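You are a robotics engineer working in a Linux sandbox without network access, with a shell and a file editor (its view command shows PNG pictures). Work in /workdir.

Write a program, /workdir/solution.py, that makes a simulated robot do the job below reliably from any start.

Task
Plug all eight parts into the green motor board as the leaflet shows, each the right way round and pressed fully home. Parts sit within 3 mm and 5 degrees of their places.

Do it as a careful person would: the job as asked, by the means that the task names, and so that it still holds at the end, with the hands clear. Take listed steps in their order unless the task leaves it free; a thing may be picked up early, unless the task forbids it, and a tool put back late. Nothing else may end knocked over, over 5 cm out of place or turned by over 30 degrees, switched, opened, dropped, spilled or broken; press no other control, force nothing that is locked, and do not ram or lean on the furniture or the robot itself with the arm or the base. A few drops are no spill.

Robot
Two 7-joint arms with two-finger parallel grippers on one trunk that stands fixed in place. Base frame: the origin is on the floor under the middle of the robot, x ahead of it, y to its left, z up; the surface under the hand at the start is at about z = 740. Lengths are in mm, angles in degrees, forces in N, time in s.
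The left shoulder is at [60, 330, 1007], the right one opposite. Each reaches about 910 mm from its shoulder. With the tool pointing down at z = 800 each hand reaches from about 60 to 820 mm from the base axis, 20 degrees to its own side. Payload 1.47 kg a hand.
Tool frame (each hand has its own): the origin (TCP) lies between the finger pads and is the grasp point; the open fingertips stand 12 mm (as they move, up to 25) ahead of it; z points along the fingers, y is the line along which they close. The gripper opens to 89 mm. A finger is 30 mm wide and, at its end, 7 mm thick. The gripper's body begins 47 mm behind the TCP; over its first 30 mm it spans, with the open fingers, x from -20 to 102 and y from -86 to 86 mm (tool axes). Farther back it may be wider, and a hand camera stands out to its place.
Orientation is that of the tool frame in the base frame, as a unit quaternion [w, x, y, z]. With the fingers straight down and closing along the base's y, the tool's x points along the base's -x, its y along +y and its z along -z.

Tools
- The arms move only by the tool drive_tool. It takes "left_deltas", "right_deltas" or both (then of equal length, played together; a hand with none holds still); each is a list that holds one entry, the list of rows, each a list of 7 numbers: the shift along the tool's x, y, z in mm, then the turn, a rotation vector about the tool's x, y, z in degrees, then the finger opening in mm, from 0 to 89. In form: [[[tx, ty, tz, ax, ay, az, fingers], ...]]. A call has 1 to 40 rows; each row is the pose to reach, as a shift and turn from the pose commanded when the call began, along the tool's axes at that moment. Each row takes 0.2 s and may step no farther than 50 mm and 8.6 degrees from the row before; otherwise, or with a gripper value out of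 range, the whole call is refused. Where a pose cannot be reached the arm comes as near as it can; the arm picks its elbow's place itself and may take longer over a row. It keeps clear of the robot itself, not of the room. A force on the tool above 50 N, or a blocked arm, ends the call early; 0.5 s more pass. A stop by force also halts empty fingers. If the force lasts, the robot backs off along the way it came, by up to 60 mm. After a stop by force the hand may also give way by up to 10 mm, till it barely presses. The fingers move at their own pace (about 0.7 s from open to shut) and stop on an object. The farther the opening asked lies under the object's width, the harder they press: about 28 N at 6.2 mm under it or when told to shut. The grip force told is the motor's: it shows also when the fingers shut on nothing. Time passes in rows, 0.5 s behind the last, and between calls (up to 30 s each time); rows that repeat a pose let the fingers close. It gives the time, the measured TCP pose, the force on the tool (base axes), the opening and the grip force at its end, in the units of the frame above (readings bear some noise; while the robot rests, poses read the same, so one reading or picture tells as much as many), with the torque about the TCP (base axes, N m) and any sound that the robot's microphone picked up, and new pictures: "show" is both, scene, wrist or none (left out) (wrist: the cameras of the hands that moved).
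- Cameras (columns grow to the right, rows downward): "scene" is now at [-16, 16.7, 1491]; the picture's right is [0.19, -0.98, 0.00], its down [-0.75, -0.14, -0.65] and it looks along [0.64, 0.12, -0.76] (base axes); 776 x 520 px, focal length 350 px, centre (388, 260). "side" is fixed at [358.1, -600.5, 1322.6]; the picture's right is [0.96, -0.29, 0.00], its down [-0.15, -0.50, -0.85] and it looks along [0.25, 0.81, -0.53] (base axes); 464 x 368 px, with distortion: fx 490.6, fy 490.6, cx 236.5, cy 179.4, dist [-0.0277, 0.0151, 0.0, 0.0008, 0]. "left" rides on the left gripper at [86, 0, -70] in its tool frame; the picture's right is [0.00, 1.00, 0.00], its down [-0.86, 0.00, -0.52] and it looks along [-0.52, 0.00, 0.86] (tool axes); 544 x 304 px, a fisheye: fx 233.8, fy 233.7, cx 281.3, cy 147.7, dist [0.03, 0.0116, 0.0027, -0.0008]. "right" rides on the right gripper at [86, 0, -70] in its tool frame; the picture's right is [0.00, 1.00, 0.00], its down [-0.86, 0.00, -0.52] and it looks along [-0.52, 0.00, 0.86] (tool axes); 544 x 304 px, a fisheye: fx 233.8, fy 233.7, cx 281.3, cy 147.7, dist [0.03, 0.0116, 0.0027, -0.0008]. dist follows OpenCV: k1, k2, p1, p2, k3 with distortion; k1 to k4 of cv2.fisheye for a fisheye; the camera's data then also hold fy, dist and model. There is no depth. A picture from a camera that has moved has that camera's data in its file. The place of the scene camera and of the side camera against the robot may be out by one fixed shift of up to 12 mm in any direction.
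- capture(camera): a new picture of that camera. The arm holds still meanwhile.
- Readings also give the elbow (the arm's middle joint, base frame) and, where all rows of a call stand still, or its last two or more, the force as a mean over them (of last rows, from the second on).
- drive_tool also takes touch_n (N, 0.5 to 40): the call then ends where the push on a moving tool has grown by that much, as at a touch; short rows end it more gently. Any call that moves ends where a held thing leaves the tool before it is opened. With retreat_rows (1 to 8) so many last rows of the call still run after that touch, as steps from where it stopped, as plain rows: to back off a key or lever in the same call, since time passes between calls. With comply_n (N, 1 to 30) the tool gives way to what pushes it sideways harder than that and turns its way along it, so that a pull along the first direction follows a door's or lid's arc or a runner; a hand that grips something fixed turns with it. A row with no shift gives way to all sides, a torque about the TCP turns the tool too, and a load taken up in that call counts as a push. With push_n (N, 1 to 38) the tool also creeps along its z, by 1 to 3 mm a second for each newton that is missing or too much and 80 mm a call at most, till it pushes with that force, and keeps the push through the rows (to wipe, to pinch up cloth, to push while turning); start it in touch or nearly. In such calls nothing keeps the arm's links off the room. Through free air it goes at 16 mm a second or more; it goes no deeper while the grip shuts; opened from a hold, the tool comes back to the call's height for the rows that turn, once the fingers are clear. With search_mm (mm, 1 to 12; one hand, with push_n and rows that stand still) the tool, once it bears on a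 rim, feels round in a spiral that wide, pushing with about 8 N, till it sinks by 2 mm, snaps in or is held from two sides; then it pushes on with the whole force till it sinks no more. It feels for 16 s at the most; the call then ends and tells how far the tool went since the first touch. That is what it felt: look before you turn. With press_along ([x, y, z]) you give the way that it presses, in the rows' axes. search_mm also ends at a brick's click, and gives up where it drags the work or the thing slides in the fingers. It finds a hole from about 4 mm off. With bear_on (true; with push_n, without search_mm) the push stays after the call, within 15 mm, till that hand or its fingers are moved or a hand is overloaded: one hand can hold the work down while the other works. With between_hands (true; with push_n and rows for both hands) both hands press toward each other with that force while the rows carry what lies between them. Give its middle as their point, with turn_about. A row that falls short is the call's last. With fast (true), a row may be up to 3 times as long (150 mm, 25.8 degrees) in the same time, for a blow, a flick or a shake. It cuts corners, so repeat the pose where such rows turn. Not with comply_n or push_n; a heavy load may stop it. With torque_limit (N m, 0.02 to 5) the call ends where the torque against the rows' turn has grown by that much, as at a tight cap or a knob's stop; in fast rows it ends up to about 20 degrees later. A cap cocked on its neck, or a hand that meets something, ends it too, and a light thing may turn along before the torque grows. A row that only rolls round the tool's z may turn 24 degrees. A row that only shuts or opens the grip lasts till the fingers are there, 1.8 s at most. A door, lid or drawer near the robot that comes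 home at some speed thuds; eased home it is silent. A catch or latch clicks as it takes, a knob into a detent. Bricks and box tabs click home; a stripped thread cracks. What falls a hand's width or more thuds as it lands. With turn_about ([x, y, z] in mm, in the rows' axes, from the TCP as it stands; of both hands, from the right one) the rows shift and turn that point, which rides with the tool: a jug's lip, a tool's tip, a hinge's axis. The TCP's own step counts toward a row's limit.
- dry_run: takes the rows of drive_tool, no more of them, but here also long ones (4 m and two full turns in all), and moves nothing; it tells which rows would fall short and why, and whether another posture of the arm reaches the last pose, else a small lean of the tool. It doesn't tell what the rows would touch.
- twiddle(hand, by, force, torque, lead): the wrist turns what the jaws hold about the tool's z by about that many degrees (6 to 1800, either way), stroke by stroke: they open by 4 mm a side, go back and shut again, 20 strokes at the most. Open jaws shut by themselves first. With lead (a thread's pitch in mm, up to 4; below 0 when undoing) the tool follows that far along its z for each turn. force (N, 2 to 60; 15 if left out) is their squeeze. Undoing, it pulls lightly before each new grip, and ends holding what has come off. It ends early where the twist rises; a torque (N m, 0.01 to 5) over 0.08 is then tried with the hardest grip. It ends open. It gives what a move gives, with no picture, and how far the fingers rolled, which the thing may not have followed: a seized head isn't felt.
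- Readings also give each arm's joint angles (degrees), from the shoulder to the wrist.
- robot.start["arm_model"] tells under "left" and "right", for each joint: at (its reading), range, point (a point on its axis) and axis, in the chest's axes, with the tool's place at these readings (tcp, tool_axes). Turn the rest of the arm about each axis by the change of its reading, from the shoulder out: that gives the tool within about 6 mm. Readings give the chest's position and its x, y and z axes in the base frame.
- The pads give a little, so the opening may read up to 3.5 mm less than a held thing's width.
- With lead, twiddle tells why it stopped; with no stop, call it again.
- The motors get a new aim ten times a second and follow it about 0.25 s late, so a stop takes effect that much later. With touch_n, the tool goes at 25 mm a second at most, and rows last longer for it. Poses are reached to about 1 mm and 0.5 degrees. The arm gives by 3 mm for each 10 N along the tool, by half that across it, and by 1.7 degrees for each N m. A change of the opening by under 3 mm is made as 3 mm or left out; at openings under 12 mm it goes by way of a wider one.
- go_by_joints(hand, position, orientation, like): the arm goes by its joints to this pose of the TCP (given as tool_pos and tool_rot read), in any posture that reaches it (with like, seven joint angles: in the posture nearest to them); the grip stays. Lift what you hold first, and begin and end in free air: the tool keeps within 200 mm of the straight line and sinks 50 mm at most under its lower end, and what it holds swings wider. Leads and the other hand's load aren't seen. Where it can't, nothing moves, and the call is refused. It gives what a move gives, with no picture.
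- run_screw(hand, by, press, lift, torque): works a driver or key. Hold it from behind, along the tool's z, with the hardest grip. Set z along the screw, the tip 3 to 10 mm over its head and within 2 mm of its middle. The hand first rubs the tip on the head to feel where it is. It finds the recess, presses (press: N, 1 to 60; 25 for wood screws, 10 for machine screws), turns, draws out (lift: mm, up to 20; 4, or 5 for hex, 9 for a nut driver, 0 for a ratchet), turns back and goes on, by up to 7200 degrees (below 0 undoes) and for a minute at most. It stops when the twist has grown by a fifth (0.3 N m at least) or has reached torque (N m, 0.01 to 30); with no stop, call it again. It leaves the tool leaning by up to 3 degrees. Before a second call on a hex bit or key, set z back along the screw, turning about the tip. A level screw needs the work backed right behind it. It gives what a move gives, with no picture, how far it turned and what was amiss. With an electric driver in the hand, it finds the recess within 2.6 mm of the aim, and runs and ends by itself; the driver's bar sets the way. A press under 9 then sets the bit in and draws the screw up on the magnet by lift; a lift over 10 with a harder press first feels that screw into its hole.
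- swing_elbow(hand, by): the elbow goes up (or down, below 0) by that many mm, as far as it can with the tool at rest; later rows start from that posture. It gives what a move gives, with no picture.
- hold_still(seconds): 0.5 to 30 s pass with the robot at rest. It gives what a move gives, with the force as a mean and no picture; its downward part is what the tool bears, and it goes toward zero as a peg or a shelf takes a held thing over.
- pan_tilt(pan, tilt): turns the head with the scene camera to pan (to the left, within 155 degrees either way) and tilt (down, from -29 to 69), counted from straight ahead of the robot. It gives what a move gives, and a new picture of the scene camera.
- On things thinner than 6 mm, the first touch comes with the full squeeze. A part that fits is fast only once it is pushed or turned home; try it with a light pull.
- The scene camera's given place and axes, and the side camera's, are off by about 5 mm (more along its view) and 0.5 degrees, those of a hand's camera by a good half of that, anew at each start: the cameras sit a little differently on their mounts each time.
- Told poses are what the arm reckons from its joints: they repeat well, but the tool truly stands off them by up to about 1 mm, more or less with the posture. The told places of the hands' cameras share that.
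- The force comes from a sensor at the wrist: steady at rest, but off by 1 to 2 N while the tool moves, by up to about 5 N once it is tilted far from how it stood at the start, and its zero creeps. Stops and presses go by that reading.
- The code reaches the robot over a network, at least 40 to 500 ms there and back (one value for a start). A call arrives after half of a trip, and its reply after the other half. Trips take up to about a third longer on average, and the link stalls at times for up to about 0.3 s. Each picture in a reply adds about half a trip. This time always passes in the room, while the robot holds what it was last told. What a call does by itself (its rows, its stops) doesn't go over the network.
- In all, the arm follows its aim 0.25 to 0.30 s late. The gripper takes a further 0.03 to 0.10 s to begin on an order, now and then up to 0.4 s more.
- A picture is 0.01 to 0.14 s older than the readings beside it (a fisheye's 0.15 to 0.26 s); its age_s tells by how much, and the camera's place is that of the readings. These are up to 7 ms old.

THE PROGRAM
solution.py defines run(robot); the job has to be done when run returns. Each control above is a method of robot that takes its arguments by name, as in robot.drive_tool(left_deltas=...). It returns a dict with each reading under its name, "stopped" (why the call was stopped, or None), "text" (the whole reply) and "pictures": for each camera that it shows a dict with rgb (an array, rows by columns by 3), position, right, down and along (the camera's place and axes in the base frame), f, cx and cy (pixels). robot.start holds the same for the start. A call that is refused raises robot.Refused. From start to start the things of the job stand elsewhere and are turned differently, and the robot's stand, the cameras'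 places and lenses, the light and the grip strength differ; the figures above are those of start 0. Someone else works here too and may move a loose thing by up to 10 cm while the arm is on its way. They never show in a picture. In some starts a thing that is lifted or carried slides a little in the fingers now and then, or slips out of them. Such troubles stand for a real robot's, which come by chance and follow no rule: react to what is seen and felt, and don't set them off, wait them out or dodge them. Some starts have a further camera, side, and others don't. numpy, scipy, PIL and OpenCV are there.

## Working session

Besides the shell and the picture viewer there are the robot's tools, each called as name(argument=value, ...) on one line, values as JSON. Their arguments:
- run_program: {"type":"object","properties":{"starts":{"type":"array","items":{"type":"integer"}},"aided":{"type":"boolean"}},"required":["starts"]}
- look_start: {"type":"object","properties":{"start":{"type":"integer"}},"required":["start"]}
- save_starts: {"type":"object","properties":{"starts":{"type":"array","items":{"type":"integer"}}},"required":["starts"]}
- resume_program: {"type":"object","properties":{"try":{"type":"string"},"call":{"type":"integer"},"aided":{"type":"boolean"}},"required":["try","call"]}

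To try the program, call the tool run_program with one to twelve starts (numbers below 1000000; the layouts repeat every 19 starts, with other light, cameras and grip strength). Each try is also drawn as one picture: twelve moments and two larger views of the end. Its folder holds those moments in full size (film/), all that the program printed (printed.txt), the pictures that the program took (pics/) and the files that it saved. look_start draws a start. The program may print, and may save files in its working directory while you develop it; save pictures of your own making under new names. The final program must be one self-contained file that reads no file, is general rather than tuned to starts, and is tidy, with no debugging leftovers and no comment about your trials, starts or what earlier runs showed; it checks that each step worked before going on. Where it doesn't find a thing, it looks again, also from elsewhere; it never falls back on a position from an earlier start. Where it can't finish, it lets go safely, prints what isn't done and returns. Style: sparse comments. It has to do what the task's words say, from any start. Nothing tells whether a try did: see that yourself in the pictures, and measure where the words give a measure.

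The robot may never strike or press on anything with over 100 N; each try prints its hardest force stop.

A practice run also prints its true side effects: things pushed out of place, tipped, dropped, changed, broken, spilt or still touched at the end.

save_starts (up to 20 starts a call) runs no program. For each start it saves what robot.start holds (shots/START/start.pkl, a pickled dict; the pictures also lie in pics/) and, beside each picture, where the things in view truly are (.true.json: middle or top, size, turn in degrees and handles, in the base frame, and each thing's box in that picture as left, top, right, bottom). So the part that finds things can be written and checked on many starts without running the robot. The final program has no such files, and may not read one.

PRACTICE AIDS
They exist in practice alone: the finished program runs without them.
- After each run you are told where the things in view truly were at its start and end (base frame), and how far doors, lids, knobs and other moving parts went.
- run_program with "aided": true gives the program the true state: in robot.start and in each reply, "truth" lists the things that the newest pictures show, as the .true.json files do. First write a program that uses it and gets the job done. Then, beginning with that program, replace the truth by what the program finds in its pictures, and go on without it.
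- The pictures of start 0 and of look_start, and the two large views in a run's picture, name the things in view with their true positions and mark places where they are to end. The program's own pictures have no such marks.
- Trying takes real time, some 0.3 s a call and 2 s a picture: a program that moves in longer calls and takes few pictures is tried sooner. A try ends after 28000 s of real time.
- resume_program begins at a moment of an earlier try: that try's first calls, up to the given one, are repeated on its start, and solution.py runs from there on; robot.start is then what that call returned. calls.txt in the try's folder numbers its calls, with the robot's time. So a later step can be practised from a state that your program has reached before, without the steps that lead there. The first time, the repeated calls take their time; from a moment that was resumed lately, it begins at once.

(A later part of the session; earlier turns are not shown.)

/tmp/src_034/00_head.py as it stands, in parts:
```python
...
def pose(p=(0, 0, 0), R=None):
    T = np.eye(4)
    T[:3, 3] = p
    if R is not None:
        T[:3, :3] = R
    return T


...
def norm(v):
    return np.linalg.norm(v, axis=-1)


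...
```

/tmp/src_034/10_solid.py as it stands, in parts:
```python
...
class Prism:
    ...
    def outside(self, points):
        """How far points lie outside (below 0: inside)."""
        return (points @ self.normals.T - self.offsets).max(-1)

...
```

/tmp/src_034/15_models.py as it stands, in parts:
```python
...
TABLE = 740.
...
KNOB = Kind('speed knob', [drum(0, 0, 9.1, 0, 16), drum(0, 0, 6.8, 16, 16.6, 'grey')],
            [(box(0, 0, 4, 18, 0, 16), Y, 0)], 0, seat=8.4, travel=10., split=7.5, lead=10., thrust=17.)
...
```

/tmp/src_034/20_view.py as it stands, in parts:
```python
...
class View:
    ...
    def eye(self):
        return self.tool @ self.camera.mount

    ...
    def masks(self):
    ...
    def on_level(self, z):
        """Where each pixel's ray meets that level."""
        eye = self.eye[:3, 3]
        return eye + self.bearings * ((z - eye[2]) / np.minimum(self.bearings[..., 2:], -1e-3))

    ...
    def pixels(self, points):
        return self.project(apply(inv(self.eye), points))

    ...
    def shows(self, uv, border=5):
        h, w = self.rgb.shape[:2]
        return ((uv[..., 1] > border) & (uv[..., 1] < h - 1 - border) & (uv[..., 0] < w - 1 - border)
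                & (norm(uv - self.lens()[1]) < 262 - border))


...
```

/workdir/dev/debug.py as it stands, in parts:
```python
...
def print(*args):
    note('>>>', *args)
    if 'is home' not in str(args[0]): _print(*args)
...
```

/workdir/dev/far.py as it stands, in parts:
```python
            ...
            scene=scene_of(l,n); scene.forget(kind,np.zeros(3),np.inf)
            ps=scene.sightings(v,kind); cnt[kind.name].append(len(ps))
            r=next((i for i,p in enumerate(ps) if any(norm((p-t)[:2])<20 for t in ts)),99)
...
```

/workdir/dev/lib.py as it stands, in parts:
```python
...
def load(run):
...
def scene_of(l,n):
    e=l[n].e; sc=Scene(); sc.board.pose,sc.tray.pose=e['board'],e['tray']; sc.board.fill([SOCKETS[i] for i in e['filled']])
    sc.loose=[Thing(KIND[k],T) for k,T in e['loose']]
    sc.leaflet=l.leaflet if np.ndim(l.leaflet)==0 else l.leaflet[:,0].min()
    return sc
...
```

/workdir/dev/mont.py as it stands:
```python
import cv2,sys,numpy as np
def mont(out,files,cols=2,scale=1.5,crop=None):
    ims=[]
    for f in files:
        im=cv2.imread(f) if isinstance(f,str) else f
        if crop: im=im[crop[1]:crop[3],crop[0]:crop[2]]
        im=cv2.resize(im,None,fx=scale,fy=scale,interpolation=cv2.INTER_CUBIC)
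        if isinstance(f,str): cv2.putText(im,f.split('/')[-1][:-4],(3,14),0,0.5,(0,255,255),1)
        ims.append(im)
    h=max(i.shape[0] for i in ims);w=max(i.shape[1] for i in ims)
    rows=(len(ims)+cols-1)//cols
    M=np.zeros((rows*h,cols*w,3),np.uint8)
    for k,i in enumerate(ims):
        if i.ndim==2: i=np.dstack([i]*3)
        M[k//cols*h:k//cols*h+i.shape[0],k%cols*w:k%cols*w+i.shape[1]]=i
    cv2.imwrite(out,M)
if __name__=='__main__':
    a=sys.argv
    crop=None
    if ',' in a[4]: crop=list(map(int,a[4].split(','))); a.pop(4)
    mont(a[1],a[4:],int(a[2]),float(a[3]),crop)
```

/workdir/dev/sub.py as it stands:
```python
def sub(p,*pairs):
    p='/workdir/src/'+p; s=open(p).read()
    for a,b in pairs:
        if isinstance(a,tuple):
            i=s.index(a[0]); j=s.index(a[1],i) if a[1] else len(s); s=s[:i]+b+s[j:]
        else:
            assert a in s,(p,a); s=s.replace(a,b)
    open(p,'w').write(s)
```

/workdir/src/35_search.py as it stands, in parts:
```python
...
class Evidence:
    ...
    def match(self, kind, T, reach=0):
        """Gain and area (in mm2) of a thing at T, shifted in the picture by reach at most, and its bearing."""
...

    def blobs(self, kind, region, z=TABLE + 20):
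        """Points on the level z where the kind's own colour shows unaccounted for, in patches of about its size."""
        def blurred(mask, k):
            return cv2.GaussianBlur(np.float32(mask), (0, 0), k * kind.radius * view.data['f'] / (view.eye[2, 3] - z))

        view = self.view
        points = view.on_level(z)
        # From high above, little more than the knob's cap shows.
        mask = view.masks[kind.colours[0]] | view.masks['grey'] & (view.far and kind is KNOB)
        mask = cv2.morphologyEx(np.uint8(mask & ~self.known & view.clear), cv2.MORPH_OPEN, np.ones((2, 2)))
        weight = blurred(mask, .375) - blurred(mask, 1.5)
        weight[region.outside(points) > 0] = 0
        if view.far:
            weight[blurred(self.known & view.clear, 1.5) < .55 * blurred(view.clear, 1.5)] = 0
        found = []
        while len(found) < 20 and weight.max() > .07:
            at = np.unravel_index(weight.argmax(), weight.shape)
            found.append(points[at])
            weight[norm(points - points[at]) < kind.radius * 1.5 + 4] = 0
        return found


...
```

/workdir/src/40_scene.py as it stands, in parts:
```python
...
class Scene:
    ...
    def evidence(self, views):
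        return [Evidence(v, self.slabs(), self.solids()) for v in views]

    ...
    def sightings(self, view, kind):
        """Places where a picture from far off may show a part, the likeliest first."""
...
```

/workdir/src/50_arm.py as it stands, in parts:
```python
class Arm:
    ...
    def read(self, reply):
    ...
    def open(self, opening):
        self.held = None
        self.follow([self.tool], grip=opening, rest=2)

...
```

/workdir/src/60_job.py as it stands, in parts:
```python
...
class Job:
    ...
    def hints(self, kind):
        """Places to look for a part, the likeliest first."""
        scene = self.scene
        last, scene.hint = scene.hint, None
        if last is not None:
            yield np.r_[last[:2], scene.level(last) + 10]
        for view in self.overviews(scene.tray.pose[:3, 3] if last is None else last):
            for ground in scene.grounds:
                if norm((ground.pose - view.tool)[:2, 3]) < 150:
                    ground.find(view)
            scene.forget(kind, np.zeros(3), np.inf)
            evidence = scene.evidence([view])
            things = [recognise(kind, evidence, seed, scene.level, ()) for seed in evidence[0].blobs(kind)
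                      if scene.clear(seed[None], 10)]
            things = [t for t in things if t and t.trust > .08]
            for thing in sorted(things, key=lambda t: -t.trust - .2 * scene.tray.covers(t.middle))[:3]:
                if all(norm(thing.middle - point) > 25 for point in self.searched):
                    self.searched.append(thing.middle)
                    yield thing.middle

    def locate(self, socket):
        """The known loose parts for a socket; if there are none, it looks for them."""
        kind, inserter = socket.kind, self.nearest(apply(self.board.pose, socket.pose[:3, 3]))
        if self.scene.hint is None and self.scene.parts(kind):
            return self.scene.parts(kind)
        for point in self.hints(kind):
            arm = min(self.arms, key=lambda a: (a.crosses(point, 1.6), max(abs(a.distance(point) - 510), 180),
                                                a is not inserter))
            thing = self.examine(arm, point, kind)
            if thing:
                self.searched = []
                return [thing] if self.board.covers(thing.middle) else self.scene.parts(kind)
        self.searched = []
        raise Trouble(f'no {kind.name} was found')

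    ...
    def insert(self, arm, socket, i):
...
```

```bash
cd /workdir; export OMP_NUM_THREADS=1 OPENBLAS_NUM_THREADS=1; python3 - <<'E'
s=open('dev/far.py').read()
s=s.replace("ps=scene.sightings(v,kind);","ps=[p for p in scene.sightings(v,kind) if kind is not KNOB or not any(norm((p-t['centre'])[:2])<24 and min(norm((p-u)[:2]) for u in ts)>12 for t in e['truth'] if t['name'] in KIND and t['name']!=kind.name)];")
s=s.replace("            if r>2:","            if r>1 and kind is KNOB: print(run,n,[p[:2].round().tolist() for p in ps[:r]],scene.tray.pose[:2,3].round(),scene.board.pose[:2,3].round(),round(scene.leaflet))\n            if r>2:")
open('dev/far.py','w').write(s)
E
R=$(ls runs | grep -E '^03[34]_' | tr '\n' ' '); (timeout 570 python3 dev/far.py knob $R > /tmp/a.txt &  timeout 570 python3 dev/far.py proc,relay,fuse,plug $R > /tmp/b.txt; wait); cut -c1-250 /tmp/a.txt | tail -30; cat /tmp/b.txt
cat > dev/t.py <<'E'
import sys,time; sys.path.insert(0,'/workdir/dev')
from lib import *
l=load('036_start107')
for n in range(129,138): print(n,[p[:2].round().tolist() for p in scene_of(l,n).sightings(l[n],KNOB)])
E
python3 dev/t.py
```

```text
033_start87 21 [[281.0, -116.0], [280.0, -116.0], [262.0, -135.0]] [ 695. -131.] [654. 178.] 862
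033_start87 68 [[286.0, -92.0], [279.0, -91.0], [610.0, -131.0], [608.0, -109.0], [607.0, -155.0]] [ 695. -130.] [654. 178.] 862
033_start87 80 [[288.0, -92.0], [276.0, -91.0], [281.0, -92.0], [610.0, -143.0], [610.0, -105.0], [608.0, -133.0], [664.0, 66.0]] [ 696. -130.] [654. 178.] 862
033_start87 90 [[284.0, -116.0], [259.0, -134.0]] [ 696. -129.] [654. 178.] 862
034_start71 7 [[187.0, -355.0], [187.0, -310.0], [191.0, -332.0], [198.0, -265.0], [191.0, -292.0], [202.0, -177.0], [192.0, -157.0]] [ 590. -185.] [612.  70.] 758
034_start71 19 [[191.0, -335.0], [192.0, -339.0], [204.0, -316.0], [195.0, -274.0], [186.0, -300.0], [201.0, -157.0], [200.0, -243.0], [205.0, -207.0], [200.0, -174.0]] [ 589. -184.] [612.  70.] 758
034_start72 7 [[183.0, -308.0], [187.0, -242.0], [186.0, -155.0], [191.0, -223.0], [186.0, -278.0], [184.0, -140.0]] [588. -80.] [554. 211.] 779
034_start72 19 [[190.0, -241.0], [186.0, -226.0], [189.0, -326.0], [181.0, -313.0], [183.0, -152.0], [186.0, -280.0], [184.0, -134.0]] [588. -79.] [555. 211.] 779
034_start78 7 [[180.0, -288.0], [183.0, -133.0], [179.0, -263.0]] [595. -28.] [587. 228.] 733
034_start78 19 [[182.0, -267.0], [184.0, -132.0], [180.0, -289.0]] [595. -29.] [587. 228.] 733
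034_start78 55 [[185.0, -308.0], [186.0, -127.0], [187.0, -286.0], [182.0, -263.0]] [595. -29.] [587. 228.] 733
034_start79 7 [[245.0, -361.0], [243.0, -380.0], [243.0, -140.0], [250.0, -162.0], [589.0, -10.0]] [646. -81.] [637. 213.] 822
034_start79 21 [[248.0, -357.0], [242.0, -379.0], [246.0, -136.0]] [645. -81.] [638. 213.] 822
034_start80 7 [[187.0, -273.0], [186.0, -348.0], [181.0, -297.0], [187.0, -380.0], [187.0, -130.0], [186.0, -322.0]] [ 594. -129.] [635. 103.] 782
034_start80 18 [[183.0, -323.0], [185.0, -355.0], [185.0, -384.0], [185.0, -262.0], [180.0, -132.0], [185.0, -228.0], [182.0, -286.0]] [ 595. -130.] [635. 102.] 782
034_start81 7 [[237.0, -377.0], [246.0, -148.0], [244.0, -351.0], [237.0, -124.0]] [ 645. -131.] [675. 108.] 835
034_start81 8 [[236.0, -109.0], [635.0, 13.0]] [ 645. -130.] [675. 108.] 835
034_start81 19 [[237.0, -378.0], [243.0, -349.0], [240.0, -133.0]] [ 644. -131.] [676. 104.] 835
034_start82 7 [[187.0, -247.0], [185.0, -180.0], [184.0, -289.0], [178.0, -130.0], [181.0, -199.0], [183.0, -263.0], [185.0, -156.0], [532.0, 31.0]] [585. -34.] [561. 269.] 767
034_start82 19 [[191.0, -117.0], [187.0, -213.0], [185.0, -239.0], [182.0, -297.0], [178.0, -138.0], [187.0, -257.0], [181.0, -194.0], [181.0, -165.0]] [585. -36.] [561. 269.] 767
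034_start83 7 [[189.0, 353.0], [191.0, 279.0], [193.0, 261.0], [189.0, 305.0], [188.0, 330.0], [188.0, 146.0], [573.0, 350.0]] [594.  21.] [537. 289.] 780
034_start83 19 [[193.0, 256.0], [190.0, 148.0], [194.0, 350.0], [193.0, 282.0], [189.0, 334.0], [189.0, 313.0]] [595.  20.] [537. 288.] 780
034_start84 7 [[189.0, -142.0], [184.0, -297.0], [187.0, -270.0]] [596. -31.] [598. 236.] 775
034_start84 18 [[183.0, -271.0], [188.0, -142.0], [186.0, -298.0]] [595. -30.] [598. 236.] 775
034_start85 7 [[183.0, -313.0], [183.0, -130.0], [184.0, -288.0]] [596. -80.] [536. 129.] 754
034_start85 37 [[185.0, -321.0], [186.0, -128.0], [187.0, -298.0], [185.0, -279.0]] [596. -80.] [537. 130.] 754
034_start88 9 [[187.0, -272.0], [187.0, -386.0], [179.0, -293.0], [183.0, -330.0], [189.0, -359.0], [181.0, -131.0], [667.0, 107.0], [662.0, 90.0]] [594. -82.] [638. 173.] 775
034_start88 21 [[179.0, -286.0], [184.0, -157.0], [181.0, -383.0], [184.0, -355.0], [189.0, -264.0], [185.0, -321.0], [183.0, -133.0], [644.0, 83.0]] [594. -81.] [636. 172.] 775
speed knob [(1, 9), (2, 6), (3, 12), (4, 7), (5, 5), (6, 6), (7, 7), (8, 5), (9, 1)] n 8.3
[('033_start65', 7, 'knob', 3, 0), ('033_start69', 9, 'knob', 4, 0), ('033_start69', 20, 'knob', 5, 1), ('033_start70', 7, 'knob', 6, 0), ('033_start70', 18, 'knob', 5, 1), ('033_start71', 7, 'knob', 6, 0), ('033_start71', 8, 'knob', 6, 0), ('033_sta
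processor module [(0, 22), (1, 1)] n 1.8
relay [(0, 59)] n 1.0
fuse [(0, 60)] n 1.0
terminal plug [(0, 58), (1, 2)] n 1.8
[]
129 [[192.0, -126.0], [181.0, -311.0], [189.0, -277.0], [638.0, 82.0], [528.0, -32.0], [510.0, -111.0], [508.0, -63.0], [509.0, -87.0], [760.0, 75.0]]
130 [[188.0, -328.0], [197.0, -167.0], [188.0, -143.0], [185.0, -313.0], [198.0, -264.0], [532.0, -34.0], [189.0, -280.0], [512.0, -60.0]]
131 [[188.0, 352.0], [190.0, 275.0], [189.0, 303.0], [188.0, 329.0], [195.0, 254.0], [198.0, 164.0], [189.0, 149.0], [523.0, -42.0], [677.0, 97.0], [694.0, 103.0], [663.0, 96.0], [693.0, 115.0], [668.0, 241.0], [221.0, 341.0]]
132 [[531.0, -31.0], [505.0, -114.0], [503.0, -81.0], [761.0, 36.0]]
133 [[192.0, 413.0], [499.0, -74.0], [505.0, -101.0], [594.0, 98.0], [585.0, 148.0], [599.0, 90.0], [587.0, 173.0], [532.0, -38.0], [506.0, -58.0], [613.0, 123.0]]
134 [[190.0, 326.0], [191.0, 287.0], [189.0, 179.0], [188.0, 311.0], [619.0, 88.0], [597.0, 125.0], [595.0, 141.0], [591.0, 164.0], [646.0, 116.0], [657.0, 261.0], [580.0, 247.0], [676.0, 194.0]]
135 []
136 [[189.0, 227.0], [192.0, 290.0], [194.0, 383.0], [194.0, 241.0], [190.0, 364.0], [185.0, 312.0], [185.0, 338.0], [630.0, 259.0], [194.0, 489.0], [203.0, 445.0], [621.0, 247.0], [666.0, 269.0]]
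137 [[182.0, 467.0], [209.0, 560.0], [588.0, 189.0], [570.0, 236.0]]
```

```bash
cd /workdir; export OMP_NUM_THREADS=1 OPENBLAS_NUM_THREADS=1; cat > dev/t2.py <<'E'
import sys; sys.path.insert(0,'/workdir/dev')
from sub import sub
sub('35_search.py',
(("    def blobs(","        found = []\n        while"),
'''    def patches(self, colour, longest):
        """Where the colour shows unaccounted for, in patches that are no longer than so many pixels."""
        mask = np.uint8(self.view.masks[colour] & ~self.known & self.view.clear)
        mask = cv2.morphologyEx(mask, cv2.MORPH_OPEN, np.ones((2, 2)))
        _, labels, stats, _ = cv2.connectedComponentsWithStats(mask)
        return np.float32(mask * (norm(stats[:, 2:4]) < longest)[labels])

    def blobs(self, kind, region, z=TABLE + 20):
        """Points on the level z where the kind's own colour shows, in patches of about its size."""
        view = self.view
        points, size = view.on_level(z), kind.radius * view.data['f'] / (view.eye[2, 3] - z)
        mask = self.patches(kind.colours[0], 4.5 * size if view.far else np.inf)
        if view.far and kind is KNOB:
            # From high above, little more than its cap shows.
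            mask = np.maximum(mask, self.patches('grey', 3 * size))
        weight = cv2.GaussianBlur(mask, (0, 0), .375 * size) - cv2.GaussianBlur(mask, (0, 0), 1.5 * size)
        weight[region.outside(points) > 0] = 0
'''))
E
python3 dev/t2.py; R=$(ls runs | grep -E '^03[34]_' | tr '\n' ' '); (timeout 570 python3 dev/far.py knob $R > /tmp/a.txt &  timeout 570 python3 dev/far.py proc,relay,fuse,plug,driver $R > /tmp/b.txt; wait); cut -c1-250 /tmp/a.txt | tail -30; cat /tmp/b.txt; python3 dev/t.py
```

```text
033_start86 19 [[288.0, -191.0], [289.0, -236.0], [289.0, -221.0]] [694. -31.] [722. 233.] 894
033_start87 7 [[283.0, -115.0], [280.0, -115.0]] [ 696. -131.] [655. 178.] 862
speed knob [(0, 45), (1, 11), (2, 1), (3, 1)] n 1.8
[('033_start86', 19, 'knob', 3, 1)]
processor module [(0, 22), (1, 1)] n 2.0
motor driver [(0, 58)] n 3.5
relay [(0, 59)] n 1.0
fuse [(0, 60)] n 1.0
terminal plug [(0, 58), (1, 2)] n 1.8
[]
129 [[638.0, 82.0], [528.0, -32.0]]
130 [[532.0, -34.0], [512.0, -60.0]]
131 [[523.0, -42.0], [669.0, 195.0]]
132 [[531.0, -31.0]]
133 [[604.0, 129.0], [532.0, -38.0], [585.0, 145.0], [591.0, 102.0]]
134 [[592.0, 218.0]]
135 []
136 [[658.0, 257.0], [210.0, 488.0]]
137 [[205.0, 560.0], [588.0, 189.0], [570.0, 236.0]]
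```

```bash
cd /workdir; export OMP_NUM_THREADS=1 OPENBLAS_NUM_THREADS=1; cat > dev/t2.py <<'E'
import sys; sys.path.insert(0,'/workdir/dev')
from sub import sub
sub('60_job.py',
(("            evidence = scene.evidence([view])\n","    def locate("),
'''            fresh = (p for p in scene.sightings(view, kind) if all(norm(p - q) > 25 for q in self.searched))
            for point in itertools.islice(fresh, 3):
                self.searched.append(point)
                yield point

'''))
E
python3 dev/t2.py; sed -n '/def hints/,/def see_hold/p' src/60_job.py; cat dev/reg.py; grep -v bear runs/036_start108/notes.txt | sed -n '/4: the motor/,/6: the fuse/p' | cut -c1-170
```

```text
    def hints(self, kind):
        """Places to look for a part, the likeliest first."""
        scene = self.scene
        last, scene.hint = scene.hint, None
        if last is not None:
            yield np.r_[last[:2], scene.level(last) + 10]
        for view in self.overviews(scene.tray.pose[:3, 3] if last is None else last):
            for ground in scene.grounds:
                if norm((ground.pose - view.tool)[:2, 3]) < 150:
                    ground.find(view)
            scene.forget(kind, np.zeros(3), np.inf)
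            fresh = (p for p in scene.sightings(view, kind) if all(norm(p - q) > 25 for q in self.searched))
            for point in itertools.islice(fresh, 3):
                self.searched.append(point)
                yield point

    def locate(self, socket):
        """The known loose parts for a socket; if there are none, it looks for them."""
        kind, inserter = socket.kind, self.nearest(apply(self.board.pose, socket.pose[:3, 3]))
        if self.scene.hint is None and self.scene.parts(kind):
            return self.scene.parts(kind)
        for point in self.hints(kind):
            arm = min(self.arms, key=lambda a: (a.crosses(point, 1.6), max(abs(a.distance(point) - 510), 180),
                                                a is not inserter))
            thing = self.examine(arm, point, kind)
            if thing:
                self.searched = []
                return [thing] if self.board.covers(thing.middle) else self.scene.parts(kind)
        self.searched = []
        raise Trouble(f'no {kind.name} was found')

    def see_hold(self, arm, view, fresh=False):
from lib import *
import re,time
def box_centre(k):
    c=np.concatenate([p.corners for p in k.prisms]); return (c.min(0)+c.max(0))/2
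bad=0;tot=0;trs=collections.defaultdict(list)
for run in sys.argv[1:]:
    l=load(run); done=[]
    for line in open(f'runs/{run}/notes.txt'):
        m=re.match(r'\s*(\d+)\s+(\d+) examine (\w+) ([a-z ]+?) (None|\()',line)
        if not m: continue
        n=int(m[2]); vs=[l[k] for k in (n-2,n-1,n) if not l[k].far and l[k].side==m[3]]
        A=np.zeros((3,3)); b=np.zeros(3)
        for v in vs:
            P=np.eye(3)-np.outer(v.eye[:3,2],v.eye[:3,2]); A+=P; b+=P@v.eye[:3,3]
        pt=np.linalg.solve(A,b); sc=scene_of(l,n); sc.loose=[t for t in sc.loose if norm((t.middle-pt)[:2])>70]
        for g in sc.grounds:
            if norm(g.pose[:3,3]-pt)<170: g.follow(vs)
        t0=time.time(); sc.update(vs,pt,KIND[m[4]]); dt=time.time()-t0
        found=[t for t in sc.loose if norm((t.middle-pt)[:2])<70]; out=[]
        for t in vs[-1].truth:
            if t['name'] in KIND and norm((t['centre']-pt)[:2])<55:
                k=KIND[t['name']]
                if any(norm(apply(sc.board.pose@s.pose,box_centre(k))-t['centre'])<4 for s in sc.board.filled): continue
                f=[x for x in found if x.kind is k and norm(apply(x.pose,box_centre(k))-t['centre'])<12]; tot+=1
                if not f: out.append(f"MISS {k.name} {t['centre']} tilt {t['tilt']}"); bad+=1; continue
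                f=f[0]; found.remove(f); d=apply(f.pose,box_centre(k))-t['centre']; dt_=angle(f.pose[:3,2],Z)-t['tilt']; trs[k.name].append(f.trust)
                if norm(d[:2])>(3.3 if "start14" in run else 2.2) or abs(d[2])>3.9 or abs(dt_)>3.5: out.append(f"OFF {k.name} {d.round(1)} tilt {t['tilt']} {dt_:+.0f} trust {f.trust:.2f} r{norm((t['centre']-pt)[:2]):.0f}"); bad+=1
        for f in found:
            if not any(t['name']==f.kind.name and norm(t['centre']-f.middle)<14 for v in vs for t in v.truth): out.append(f'FALSE {f.kind.name} {f.middle.round()} {f.trust:.2f}'); bad+=1
        if out: print(run,n,m[3],m[4],round(dt,1),out,flush=True)
print('bad',bad,'of',tot,{k:np.percentile(v,(0,10,50)).round(2).tolist() for k,v in trs.items()})
278  51 >>> 4: the motor driver is home.
281  52 jump right [ 370. -470.  940.] [  8. -27. -30. 144. -15.  61. -12.]
289  55 examine left relay ([526.1 -35.  761.2] 91.18 1.16)
289  55 plans ((-inf left insert) (-0.20 left set_down) (1.29 left pass_over) (-inf right insert) (-0.20 right set_down) (1.61 right pass_over))
290  55 jump left [370. 470. 940.] [-140.   44.  124.  142.  -37.   71.    7.]
297  58 examine right relay ([526.6 -34.7 760.8] 90.33 1.14)
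297  58 plans ((-inf right insert) (-0.20 right set_down) (1.61 right pass_over))
299  59 pick [-0.1  0.2 -0.2 -0.3 -0.4  0.5] 1.00 0.78
302  59 grasp 21.60 22.10 None [ 0.  -0.3  0.5 -0.1  0.2 -0.1]
303  60 hold [-0.3  0.1] 0.77 101 free [-0.1  0.2  0.  -1.  -5.  -0. ] 0.81 22.10
304  60 lift [-0.2  0.  -0.4]
310  61 hold [ 0.  -0.4] 0.79 104 free [ 0.  -0.6  0.   2.1  0.3  0. ] 0.88 22.10
316  64 pass [ 0.3  0.6 -1.2  0.2 -1.7 -3.1] 0.93 415
319  64 grasp 17.60 18.00 None [-0.5  0.   0.3  0.   0.1 -0.1]
325  65 hold [0.3 0. ] 0.64 94 free [-0.2  0.1  0.  -0.2 -1.9 -0.1] 0.86 18.00
327  66 hold [ 0.1 -0.1] 0.72 106 free [-0.4  0.1  0.  -2.1 -1.  -0. ] 0.73 18.00
329  67 hold [ 0. -0.] 0.67 98 free [-0.5  0.1  0.  -2.1 -1.6 -0. ] 0.67 18.00
331  67 touch [-2.3 -0.1  2.7]
337  67 seat relay False 24
342  68 hold [ 0.2 -0.2] 0.67 98 free [-0.3 -0.5  0.   2.7 -0.3 -0.2] 0.76 18.00
342  68 foot [-2.6 -0.5 -1.3]
343  68 lift [0.  0.1 0.1]
343  68 >>> Trying again: the relay does not go into its socket.
344  68 lift [ 0.   0.  -0.1]
356  71 examine left relay ([413.5 131.5 757.3] 0.33 1.29)
356  71 plans ((1.82 left insert) (0.93 left set_down) (1.25 right insert) (0.93 right set_down))
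358  72 pick [ 0.3 -0.1  0.4 -0.   0.   1.3] 0.89 0.93
361  72 grasp 17.60 18.00 None [0.4 0.2 0.1 0.1 0.1 0. ]
362  73 hold [-0.1 -0.1] 0.89 131 free [-0.2 -0.   0.  -0.8 -0.8  0.1] 0.90 18.00
363  73 lift [ 0.1 -0.3  0. ]
366  74 hold [ 0.5 -0. ] 0.61 90 free [-0.2  0.1  0.  -1.   2.1 -0.1] 0.78 18.00
368  75 hold [ 0.7 -0. ] 0.65 95 free [-0.3 -0.1  0.   1.2  1.4 -0.1] 0.72 18.00
370  75 touch [-0.2  0.1  2.4]
377  75 seat relay False 25
383  76 hold [1.9 0.2] 0.56 82 free [-0.2  0.4  0.  -2.6  3.9 -0. ] 0.73 18.00
383  76 foot [-0.2 -0.2  0.1]
384  76 lift [ 0.1  0.2 -0.2]
386  77 hold [-0.  -0.2] 0.54 79 free [ 0.9  0.3  0.  -3.6  3.2  0. ] 0.68 18.00
390  77 touch [0.3 0.3 4. ]
392  78 hold [-0.1  0.1] 0.70 103 free [ 0.2 -0.   0.   0.5  0.3 -0.1] 0.72 18.00
394  78 touch [ 1.7 -0.5 -2.5]
394  78 >>> Trying again: the relay does not go into its socket.
395  78 lift [-0.2  0.2  0.1]
408  81 examine left relay ([416.9 132.9 757.2] 0.40 1.31)
408  81 plans ((1.80 left insert) (0.93 left set_down) (1.22 right insert) (0.93 right set_down))
410  82 pick [ 0.2  0.1 -0.   0.1 -0.   0.2] 0.87 0.93
413  82 grasp 21.60 22.10 None [ 0.  -0.2 -0.6 -0.1  0.2  0.1]
414  83 hold [-0.1 -0. ] 0.98 152 free [-0.2  0.1  0.  -0.9 -0.8  0. ] 0.99 22.10
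415  83 lift [ 0.   0.  -0.2]
418  84 hold [ 0.3 -0.1] 0.88 136 free [-0.2 -0.1  0.   0.8  1.6  0. ] 0.97 22.10
420  85 hold [ 0.6 -0. ] 0.89 138 free [-0.3 -0.1  0.   0.7  1.4 -0. ] 0.93 22.10
424  85 touch [ 0.3 -0.6  2.2]
432  85 seat relay False 25
436  86 hold [ 0.6 -0. ] 0.84 130 free [-0.2 -0.1  0.   0.7  1.7 -0. ] 0.87 22.10
436  86 foot [ 0.3 -0.1 -2.1]
449  86 STOP stopped in row 2 (left hand): the force on the tool passed its limit at 50 N (the readings are from after the stop); the commanded pose is now the measured o
449  86 SOUND heard: snap
449  86 press relay True 3.40 0.42 3
457  89 misfit relay [-0.4  0.3  0.8  0.5 -1.6 -0.8] 1.23
457  89 >>> 5: the relay is home.
457  89 plans ((-inf left insert) (-0.20 left set_down) (-inf right insert) (-0.20 right set_down))
463  92 examine left fuse ([563.6 -76.5 754.6] 88.28 0.62)
463  92 plans ((-inf left insert) (-0.20 left set_down))
465  93 pick [ 0.6  0.3  0.3 -0.1  0.2 -1.1] 0.76 0.56
469  93 grasp 18.40 18.70 None [-0.5  0.3 -2.5  0.1  0.  -0.1]
470  94 hold [ 1.6 -0.1] 0.65 80 free [  0.6  -0.    0.   -0.8 -11.4  -0. ] 0.70 18.70
471  94 lift [ 0.1  0.1 -0.1]
484  97 examine left fuse ([413.7 -67.5 742.6] 88.50 0.61)
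484  97 plans ((-inf left insert) (-0.20 left set_down) (0.34 left pass_over) (-inf right insert) (-0.20 right set_down) (0.36 right pass_over))
486  98 pick [ 0.5  0.7  0.1 -0.1 -0.   0.4] 0.74 0.55
490  98 grasp 18.40 18.70 None [-0.2 -0.5 -1.5  0.2  0.2 -0.1]
491  99 hold [ 0.1 -0. ] 0.71 87 free [ 0.2 -0.   0.  -0.3  1.4 -0. ] 0.80 18.70
492  99 lift [-0.1  0.1 -0.2]
498 100 hold [0.1 0. ] 0.61 75 free [-0.5  0.4 -0.  -4.  -3.9  0. ] 0.80 18.70
504 103 pass [ 0.3  0.9  0.1  0.7 -2.7  0.2] 0.67 193
508 103 grasp 18.40 19.20 None [ 0.1  0.4 -0.8 -0.2 -0.  -0.4]
513 103 jump left [370. 470. 940.] [ 19. -31. -39. 144. -21.  63.  -6.]
515 104 hold [-0.3  0.2] 0.78 77 free [-0.3  0.1 -0.  -2.7  2.   0. ] 0.76 19.20
518 105 hold [-0.3 -0. ] 0.62 61 free [ 0.3 -0.   0.  -0.1 -2.4 -0. ] 0.69 19.20
520 106 hold [-0.1 -0. ] 0.65 64 free [ 0.7 -0.   0.  -0.1 -8.5 -0. ] 0.74 19.20
522 106 touch [-0.5  0.8  0.3]
526 106 SOUND heard: snap
532 106 seat fuse True 24
553 106 press fuse True 1.00 -6.19 25
554 106 SOUND heard: pop
563 109 >>> Looking for the board again.
569 112 misfit fuse [ 2.8 -2.1  3.2 -6.5 16.9  4.2] 0.53
571 112 jump right [ 370. -470.  940.] [ -4. -25. -18. 144.  -9.  60. -16.]
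578 115 examine left fuse ([660.8  98.2 776. ] 23.07 0.78)
578 115 plans ((1.45 left insert) (-0.20 left set_down) (0.72 right insert) (-0.20 right set_down))
580 116 pick [0.3 0.6 0.3 0.1 0.  2.2] 0.58 0.37
584 116 grasp 18.40 19.20 None [-0.  -0.2 -0.4 -0.1  0.2 -0.1]
585 117 hold [-0.8  0.1] 0.39 39 free [-1.9  0.   0.   1.2 -8.9  0. ] 0.55 19.20
586 117 lift [-0.1  0.2 -0.3]
589 118 hold [-0.2 -0. ] 0.63 63 free [ 1.  -0.1  0.  -1.5  9.7  0.1] 0.66 19.20
591 119 hold [-0.  0.] 0.47 47 free [ 0.8  0.1  0.  -3.8  6.7  0.1] 0.56 19.20
593 119 touch [ 0.2 -0.3 -2.8]
595 120 hold [-0.1  0.1] 0.32 32 free [ -1.    0.1   0.    2.7 -10.2   0. ] 0.52 19.20
598 120 touch [-0.2  0.9 -2.6]
598 120 >>> Trying again: the fuse does not go into its socket.
599 120 lift [-0.1 -0.1 -0.1]
612 123 examine left fuse ([418.2 131.7 742.2] 88.19 0.57)
612 123 plans ((-inf left insert) (-0.20 left set_down) (0.36 left pass_over) (-inf right insert) (-0.20 right set_down) (0.33 right pass_over))
614 124 pick [ 0.4  0.1  0.3  0.1  0.3 -0.5] 0.82 0.58
618 124 grasp 18.40 18.70 None [ 0.3  0.6 -1.4  0.1  0.2 -0.3]
619 125 hold [0.2 0.1] 0.72 73 free [ 0.2  0.1 -0.  -0.7 -1.2  0. ] 0.74 18.70
620 125 lift [-0.2  0.  -0.3]
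626 126 hold [ 0.2 -0.1] 0.80 81 free [-0.2 -0.1  0.   0.4  1.7  0. ] 0.81 18.70
632 129 pass [-0.6 -1.4 -0.1  0.   3.1  0.1] 0.77 222
636 129 grasp 18.40 18.70 None [-0.1  0.2  0.1 -0.2 -0.1 -0.1]
641 129 jump left [370. 470. 940.] [-93. -48.  58. 142.  41.  75. -60.]
643 130 hold [-0.4  0.1] 0.77 76 free [-0.4  0.  -0.  -0.4  1.1  0. ] 0.76 18.70
646 131 hold [0. 0.] 0.75 74 free [ 0.   0.1 -0.   0.4  1.1  0. ] 0.75 18.70
648 132 hold [-0.   0.1] 0.70 69 free [-0.   0.   0.   0.1  1.1 -0. ] 0.72 18.70
650 132 touch [ 0.  -0.4  0.5]
654 132 SOUND heard: snap
660 132 seat fuse True 24
681 132 STOP stopped in row 2 (right hand): the arm was blocked; the commanded pose is now the measured one
681 132 press fuse True 0.40 0.26 3
689 135 misfit fuse [ 0.4 -0.2  0.1  0.8  1.2  0.3] 0.98
689 135 >>> 6: the fuse is home.
```

```bash
cd /workdir; grep -E "^(52[2-9]|5[3-5][0-9]) " runs/036_start108/moves.txt | cut -c1-260; grep -E "^(53[3-9]|5[4-5][0-9]) " runs/036_start108/notes.txt | cut -c1-200; grep -h "press fuse" runs/03[3-6]*/notes.txt | awk '{print $5,$6,$7,$8}' | tr '\n' ';'; grep -l "pop" runs/0[23]*/notes.txt
```

```text
522 r {'pace': 0.8, 'touch_n': 3.0} want [ 1.4  0.   7.1  0.2 -0.4 -0.1] off [-0.   0.6 -3.4 -0.3 -0.1  0. ] F [0.9 0.6 0.6] q [  34   69   10   37  -18   68 -118] open 19.2 | 
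523 r {'pace': 1.5} want [ 1.3 -0.7  3.8 -0.  -0.  -0. ] off [-1.   0.6 -3.8 -0.1 -0.3  0. ] F [1.  1.4 4.4] q [  34   69   10   38  -18   68 -118] open 19.2 | 
524 r {'pace': 1.5} want [ 1.3 -0.4  3.8 -0.   0.  -0. ] off [-1.3  0.3 -3.4 -0.   0.  -0. ] F [-0.7  0.1  8.3] q [  34   69   10   38  -18   68 -118] open 19.2 | 
525 r {'pace': 1.5} want [ 1.8 -1.1  3.7 -0.   0.  -0. ] off [-1.4  0.1 -2.3 -0.3 -0.3  0.2] F [1.6 1.3 9.5] q [  34   67   10   41  -19   66 -117] open 19.2 | 
526 r {'pace': 1.5} want [ 1.1 -0.4  3.8  0.   0.   0. ] off [-0.5  0.2 -0.8  0.   0.   0. ] F [ 1.4  0.5 11.2] q [  34   68   10   41  -19   66 -117] open 19.2 | 
527 r {'pace': 1.5} want [ 1.1 -0.7  3.8  0.   0.   0. ] off [-1.2  0.7 -3.8  0.   0.   0. ] F [-0.1  0.5 15.5] q [  34   67   10   42  -19   65 -117] open 19.2 | 
528 r {'pace': 1.5} want [ 1.7 -0.9  3.7  0.   0.   0. ] off [-1.5  1.3 -3.2 -0.4 -0.3  0.1] F [ 1.8  1.  18.8] q [  34   66   10   43  -19   64 -116] open 19.2 | 
529 r {'pace': 1.5} want [ 1.  -0.5  3.9  0.   0.   0. ] off [-1.1  0.4 -3.7 -0.1  0.1  0. ] F [-0.4  0.  22.8] q [  34   66   10   44  -19   64 -116] open 19.2 | 
530 r {'pace': 1.5} want [ 1.1 -0.8  2.2 -0.   0.  -0. ] off [-1.1  0.8 -1.8 -0.3 -0.2  0. ] F [ 0.9  0.  23.9] q [  33   66   10   44  -19   63 -116] open 19.2 | 
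531 r {'pace': 1.5} want [ 0.4 -0.4  1.5  0.   0.  -0. ] off [-0.5  0.6 -0.  -0.  -0.1  0.1] F [ 2.   0.2 23.8] q [  33   66   10   45  -19   63 -116] open 19.2 | 
532 r {'pace': 1.5} want [ 0.1 -0.2  1.7  0.  -0.   0. ] off [ 0.6 -0.2 -0.6 -0.1  0.  -0.1] F [ 2.   1.7 24.1] q [  33   66   10   45  -19   62 -116] open 19.2 | 
533 r {'pace': 1.5} want [-3.2  2.9 -7.4 -0.  -0.  -0. ] off [ 3.  -2.6  7.7  0.6  0.4 -0.2] F [-0.9 -0.5 18. ] q [  34   67   10   42  -19   64 -117] open 19.2 | 
534 r {'pace': 1.5} want [-2.3  1.6 -7.7  0.   0.   0. ] off [ 2.2 -1.6  7.7  0.3  0.1  0.1] F [1.5 0.8 9.8] q [  34   68   10   41  -19   65 -117] open 19.2 | 
535 r {'pace': 1.5} want [-2.4  1.9 -5.6  0.   0.   0. ] off [ 2.1 -1.5  5.5  0.5  0.4 -0.3] F [-0.4 -1.5  4.8] q [  34   70   10   38  -19   68 -117] open 19.2 | 
536 r {'pace': 1.5} want [-0.7 -0.1 -2.4  0.  -0.   0. ] off [ 0.8  0.1  2.4 -0.  -0.1  0. ] F [2.8 1.  0.9] q [  34   69   10   38  -19   67 -117] open 19.2 | 
537 r {'grip': 27.2, 'rest': 2} want [ 0.  0. -0. -0. -0.  0.] off [ 0.6  0.1  0.4  0.   0.1 -0. ] F [0.6 0.  0.2] q [  34   70   10   38  -19   68 -117] open 27.1 | 
538 r {'pace': 8} want [ -0.   0. -25.   0.  -0.   0.] off [ 0.6 -0.3  0.3  0.1  0.1  0.1] F [ 0.5 -0.1 -0.2] q [  34   66   10   40  -18   69 -117] open 27.1 | 
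539 r {'pace': 12} want [-0.5  0.  -2.9 -0.   0.   0. ] off [-0.4  0.2 -0.8 -0.1 -0.1 -0.1] F [0.7 0.1 0.1] q [  34   66   10   40  -18   69 -117] open 27.1 | 
540 r {'pace': 35} want [-11.4  -8.6   1.3  -8.    5.7  30.7] off [-0.2  0.2  0.3  0.1 -0.1 -0.1] F [0.3 0.1 0.2] q [ 29  57  10  58 -10  54 -92] open 0.0 | 
541 r {'pace': 10, 'rest': 2} want [ 0.4 -1.9  7.6 -0.1  0.1  0.1] off [ 0.  -0.7 -0.4 -0.1  0.2  0.1] F [0.4 0.1 0.1] q [ 28  57  11  59 -10  52 -92] open 0.0 | 
542 r {'pace': 1.5, 'touch_n': 3.0} want [ 0.3 -3.1 18.   0.1 -0.2 -0.1] off [-0.1  1.6 -4.8 -0.1  0.2  0.1] F [0.3 0.  1.1] q [ 28  59  10  59 -10  51 -92] open 0.0 | 
543 r {'pace': 1.5} want [ 0.2 -2.   3.7 -0.  -0.   0. ] off [-0.2  1.3 -3.4 -0.3  0.2 -0.1] F [1.  0.8 4. ] q [ 28  58  11  60 -10  50 -92] open 0.0 | 
544 r {'pace': 1.5} want [ 0.2 -1.6  3.7 -0.   0.   0. ] off [-0.8  2.  -3.1 -0.4  0.   0.1] F [ 0.8 -0.2  7.9] q [ 28  58  11  60 -10  50 -92] open 0.0 | 
545 r {'pace': 1.5} want [-0.  -1.9  3.7  0.  -0.   0. ] off [-0.3  1.8 -3.5 -0.1 -0.1  0.1] F [ 1.4  0.5 10.9] q [ 28  58  11  61 -10  49 -92] open 0.0 | 
546 r {'pace': 1.5} want [ 0.  -1.6  3.7 -0.   0.  -0. ] off [-0.1  1.8 -2.9 -0.3  0.1  0. ] F [ 0.9 -0.2 14.7] q [ 28  58  11  61 -10  49 -92] open 0.0 | 
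547 r {'pace': 1.5} want [-0.  -1.9  3.7  0.   0.  -0. ] off [-0.3  1.8 -3.5 -0.4  0.   0.1] F [ 1.1 -0.1 17.3] q [ 28  58  11  62 -10  48 -92] open 0.0 | 
548 r {'pace': 1.5} want [-0.1 -1.9  3.7 -0.  -0.  -0. ] off [-0.7  2.1 -3.3 -0.3 -0.1 -0. ] F [ 1.9 -0.6 21.3] q [ 28  57  11  62 -10  48 -92] open 0.0 | 
549 r {'pace': 1.5} want [-0.5 -1.   2.3 -0.   0.  -0. ] off [ 0.2  1.  -2.2 -0.2  0.2 -0.1] F [ 1.9  0.1 22.9] q [ 28  57  11  62 -10  47 -92] open 0.0 | 
550 r {'pace': 1.5} want [-0.3 -0.8  2.4  0.  -0.  -0. ] off [-1.1  1.5 -1.4 -0.3 -0.1  0.1] F [ 3.3 -0.5 25. ] q [ 27  57  11  62 -11  47 -92] open 0.0 | 
551 r {'pace': 1.5} want [-0.8 -0.6  2.4  0.   0.   0. ] off [-1.8  1.4 -1.3 -0.2 -0.2  0.2] F [ 5.8  0.3 25.3] q [ 27  58  11  62 -11  46 -92] open 0.0 | 
552 r {'pace': 1.5} want [-1.2  0.3  2.7 -0.  -0.   0. ] off [-0.4  0.5 -1.5 -0.1 -0.1 -0.1] F [ 5.1 -1.1 26.3] q [ 27  58  11  62 -11  47 -92] open 0.0 | 
553 r {'pace': 1.5} want [-1.5 -0.2  2.5 -0.   0.  -0. ] off [-0.9  0.4 -0.3 -0.2 -0.1 -0. ] F [ 8.4  0.4 24.8] q [ 27  58  11  62 -11  46 -92] open 0.0 | 
554 r {'pace': 1.5} want [-2.4  6.6 -6.5 -0.   0.  -0. ] off [  3.2 -17.9  27.4   2.7  -0.1  -0.3] F [ 2.5 -1.6  0.3] q [ 28  61  10  59 -11  48 -93] open 0.0 | 
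555 r {'grip': 0.0, 'rest': 2} want [ 0. -0.  0. -0. -0. -0.] off [ 0. -0.  0. -0. -0. -0.] F [ 2.6 -1.7  0.3] q [ 28  61  10  59 -11  49 -93] open 0.0 | 
556 r {'pace': 10} want [ -0.5   5.2 -24.5  -0.   -0.   -0. ] off [ 2.9  0.6 -0.7 -0.1  0.2 -0.1] F [0.6 0.2 0.4] q [ 28  59  11  59 -11  51 -93] open 0.0 | 
557 r {'pace': 12} want [ -0.4   4.7 -21.9  -0.   -0.   -0. ] off [-0.1 -0.1  0.1 -0.  -0.  -0. ] F [0.7 0.2 0. ] q [ 28  57  11  58 -11  53 -93] open 0.0 | 
558 r {'pace': 35} want [ 15.1 -39.2 -12.4  12.1  -1.2  20.5] off [ 0.1 -0.4 -0.2  0.2 -0.5  0.1] F [ 0.3  0.3 -0.1] q [ 31  58   7  52  -7  71 -73] open 88.8 | 
559 r {'rest': 1, 'show': 'wrist'} want [ 0.  0.  0. -0. -0. -0.] off [-0.3  0.3 -0.7 -0.   0.2 -0. ] F [0.1 0.3 0.3] q [ 31  58   7  52  -7  71 -73] open 88.8 | 
533 106   bear -8.00 [669.3  98.8 798.3] [-1.4 -0.6 17.8]
534 106   bear -8.00 [669.4  98.8 798.3] [1.  0.7 9.6]
535 106   bear -6.02 [669.7  99.1 798.5] [-0.9 -1.6  4.6]
536 106   bear -2.52 [669.6  99.1 798.5] [2.3 0.9 0.7]
543 106   bear 4.00 [672.7  88.7 805.2] [0.6 0.7 3.9]
544 106   bear 4.00 [673.5  88.6 804.7] [ 0.4 -0.3  7.8]
545 106   bear 4.00 [673.6  88.3 804.5] [ 1.   0.4 10.8]
546 106   bear 4.00 [674.   88.5 803.7] [ 0.5 -0.3 14.6]
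547 106   bear 4.00 [674.2  88.2 803.5] [ 0.7 -0.2 17.2]
548 106   bear 4.00 [674.9  87.8 803.2] [ 1.5 -0.7 21.2]
549 106   bear 2.50 [675.1  87.6 803.1] [ 1.5  0.  22.8]
550 106   bear 2.50 [676.7  87.1 802.3] [ 2.9 -0.6 24.9]
551 106   bear 2.50 [679.2  85.8 801.4] [ 5.4  0.2 25.2]
552 106   bear 2.50 [681.1  85.3 800.5] [ 4.7 -1.2 26.2]
553 106   bear 2.50 [683.2  83.9 798.4] [ 8.   0.3 24.7]
553 106 press fuse True 1.00 -6.19 25
554 106 SOUND heard: pop
554 106   bear -8.00 [678.7  80.6 775.3] [ 2.1 -1.7  0.2]
True 0.70 0.03 39;True 0.40 -0.26 38;True 0.50 -0.16 3;True 0.50 -0.36 37;True 0.60 -0.13 39;True 0.60 -0.39 38;True 0.40 -0.30 37;True -0.10 -0.76 37;True 0.90 0.40 37;True 0.90 0.20 38;True 0.40 -0.24 2;True 0.70 0.44 39;True 0.70 0.22 37;True 0.50 -0.24 37;True 0.40 -0.25 38;True 0.20 -0.18 37;True 0.70 0.08 38;True 0.10 -0.59 38;True 1.20 1.09 3;True 0.80 0.07 37;True 0.60 -0.10 39;True 0.60 -0.36 39;True 0.40 0.04 37;True 1.00 0.41 37;True 1.40 0.97 38;True 1.10 1.20 1;True 0.50 -0.19 38;True 1.00 0.45 38;True 0.80 0.64 5;True 0.80 0.30 39;True 0.80 0.26 38;True 1.00 -6.19 25;True 0.40 0.26 3;True 0.30 -0.16 38;True 0.60 0.08 37;True 0.90 -0.14 37;runs/036_start108/notes.txt
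```

```bash
cd /workdir; python3 - <<'E'
import glob,re,collections,numpy as np
two=0;tot=0; drifts=collections.defaultdict(list); touch=collections.defaultdict(list)
for f in sorted(glob.glob('runs/02[2-9]*/notes.txt')+glob.glob('runs/03*/notes.txt')):
    snaps=0; seq=[]; seated=False
    for line in open(f):
        if 'SOUND' in line and 'snap' in line: snaps+=1
        m=re.match(r'\s*\d+\s+\d+\s+bear (\S+) \[(.*?)\] \[(.*?)\]',line)
        if m: seq.append((float(m[1]),np.array(m[2].split(),float),np.array(m[3].split(),float))); continue
        m=re.match(r'\s*(\d+)\s+\d+ (seat|press) ([a-z ]+) (True|False) (.*)',line)
        if m:
            s=[x for x in seq if x[0]>0]
            if s: drifts[m[2],m[3]].append((round(float(max(np.linalg.norm((x[1]-s[0][1])[:2]) for x in s)),1),round(float(max(np.linalg.norm(x[2][:2]) for x in s)),1),f[5:17],m[1]))
            if m[2]=='seat': seated=m[4]=='True'
            elif seated and 'None' not in m[5]: touch[m[3]].append([float(x) for x in m[5].split()[:2]])
        if 'SOUND' not in line and 'STOP' not in line: seq=[]
        if 'is home' in line:
            tot+=1
            if snaps!=1: print(f,line.strip(),snaps)
            snaps=0
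print(tot)
for k,v in sorted(drifts.items()): print(k,len(v),np.percentile([x[0] for x in v],(50,90,98)).round(1),np.percentile([x[1] for x in v],(50,90,98)).round(1),sorted(v)[-3:])
for k,v in touch.items(): print(k,len(v),np.percentile(v,(0,50,100),axis=0).T.round(1).tolist())
E
```

```text
runs/036_start108/notes.txt 689 135 >>> 6: the fuse is home. 2
549
('press', 'fuse') 47 [1.  1.4 2.9] [2.5 3.  3.6] [(2.1, 1.2, '028_start67/', '522'), (2.1, 2.6, '036_start108', '681'), (11.5, 8.0, '036_start108', '553')]
('press', 'motor driver') 145 [0.9 1.3 3.7] [2.6 3.4 3.9] [(4.1, 1.9, '033_start76/', '320'), (4.5, 3.4, '036_start101', '259'), (5.1, 4.5, '034_start82/', '226')]
('press', 'processor module') 48 [2.  3.3 4.1] [2.8 3.9 4.1] [(3.8, 2.1, '034_start84/', '65'), (4.1, 2.6, '028_start59/', '71'), (4.3, 3.3, '033_start74/', '68')]
('press', 'relay') 46 [1.4 2.2 2.5] [2.4 3.6 3.9] [(2.4, 3.8, '036_start101', '318'), (2.5, 2.5, '033_start87/', '662'), (2.7, 3.2, '033_start76/', '403')]
('press', 'speed knob') 45 [1.1 1.6 1.8] [2.3 3.5 3.9] [(1.7, 1.8, '036_start100', '607'), (1.8, 2.0, '036_start111', '628'), (1.8, 2.3, '028_start67/', '642')]
('press', 'terminal plug') 46 [1.  1.4 2. ] [2.6 3.6 4.2] [(1.8, 2.3, '034_start85/', '504'), (2.0, 3.4, '036_start103', '473'), (2.3, 2.0, '033_start73/', '517')]
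('seat', 'fuse') 47 [0.9 1.4 1.6] [2.2 3.3 3.9] [(1.6, 2.3, '033_start73/', '410'), (1.6, 2.6, '028_start64/', '392'), (1.7, 2.8, '034_start80/', '424')]
('seat', 'motor driver') 151 [1.  1.8 2.3] [2.9 4.1 5.3] [(2.8, 2.2, '033_start87/', '555'), (2.8, 2.4, '033_start87/', '485'), (4.3, 3.0, '035_start78/', '77')]
('seat', 'processor module') 51 [0.7 1.4 2. ] [2.4 3.3 3.8] [(1.9, 3.1, '033_start73/', '49'), (2.0, 2.6, '028_start67/', '54'), (2.1, 2.9, '028_start62/', '51')]
('seat', 'relay') 51 [1.  1.3 1.6] [2.1 2.9 3.8] [(1.5, 1.1, '036_start104', '321'), (1.6, 2.0, '028_start60/', '364'), (1.8, 2.5, '028_start68/', '439')]
('seat', 'speed knob') 45 [0.4 0.8 1.2] [3.  3.8 4.5] [(1.0, 3.0, '034_start88/', '562'), (1.2, 5.3, '034_start94/', '622'), (1.4, 4.4, '028_start67/', '620')]
('seat', 'terminal plug') 51 [0.9 1.4 1.7] [2.5 3.6 4.4] [(1.6, 1.7, '028_start63/', '475'), (1.7, 3.1, '036_start101', '447'), (2.1, 2.2, '028_start68/', '569')]
processor module 20 [[0.3, 1.3, 2.2], [-0.9, -0.2, 0.2]]
motor driver 137 [[-0.8, 0.1, 0.6], [-1.1, -0.4, 0.5]]
relay 16 [[0.1, 0.6, 1.1], [-0.0, 0.4, 1.0]]
fuse 47 [[-0.1, 0.6, 1.4], [-6.2, -0.1, 1.2]]
terminal plug 42 [[-0.5, 0.2, 1.5], [-0.8, -0.1, 0.6]]
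speed knob 13 [[-0.1, 0.3, 0.8], [-0.6, -0.1, 0.8]]
```

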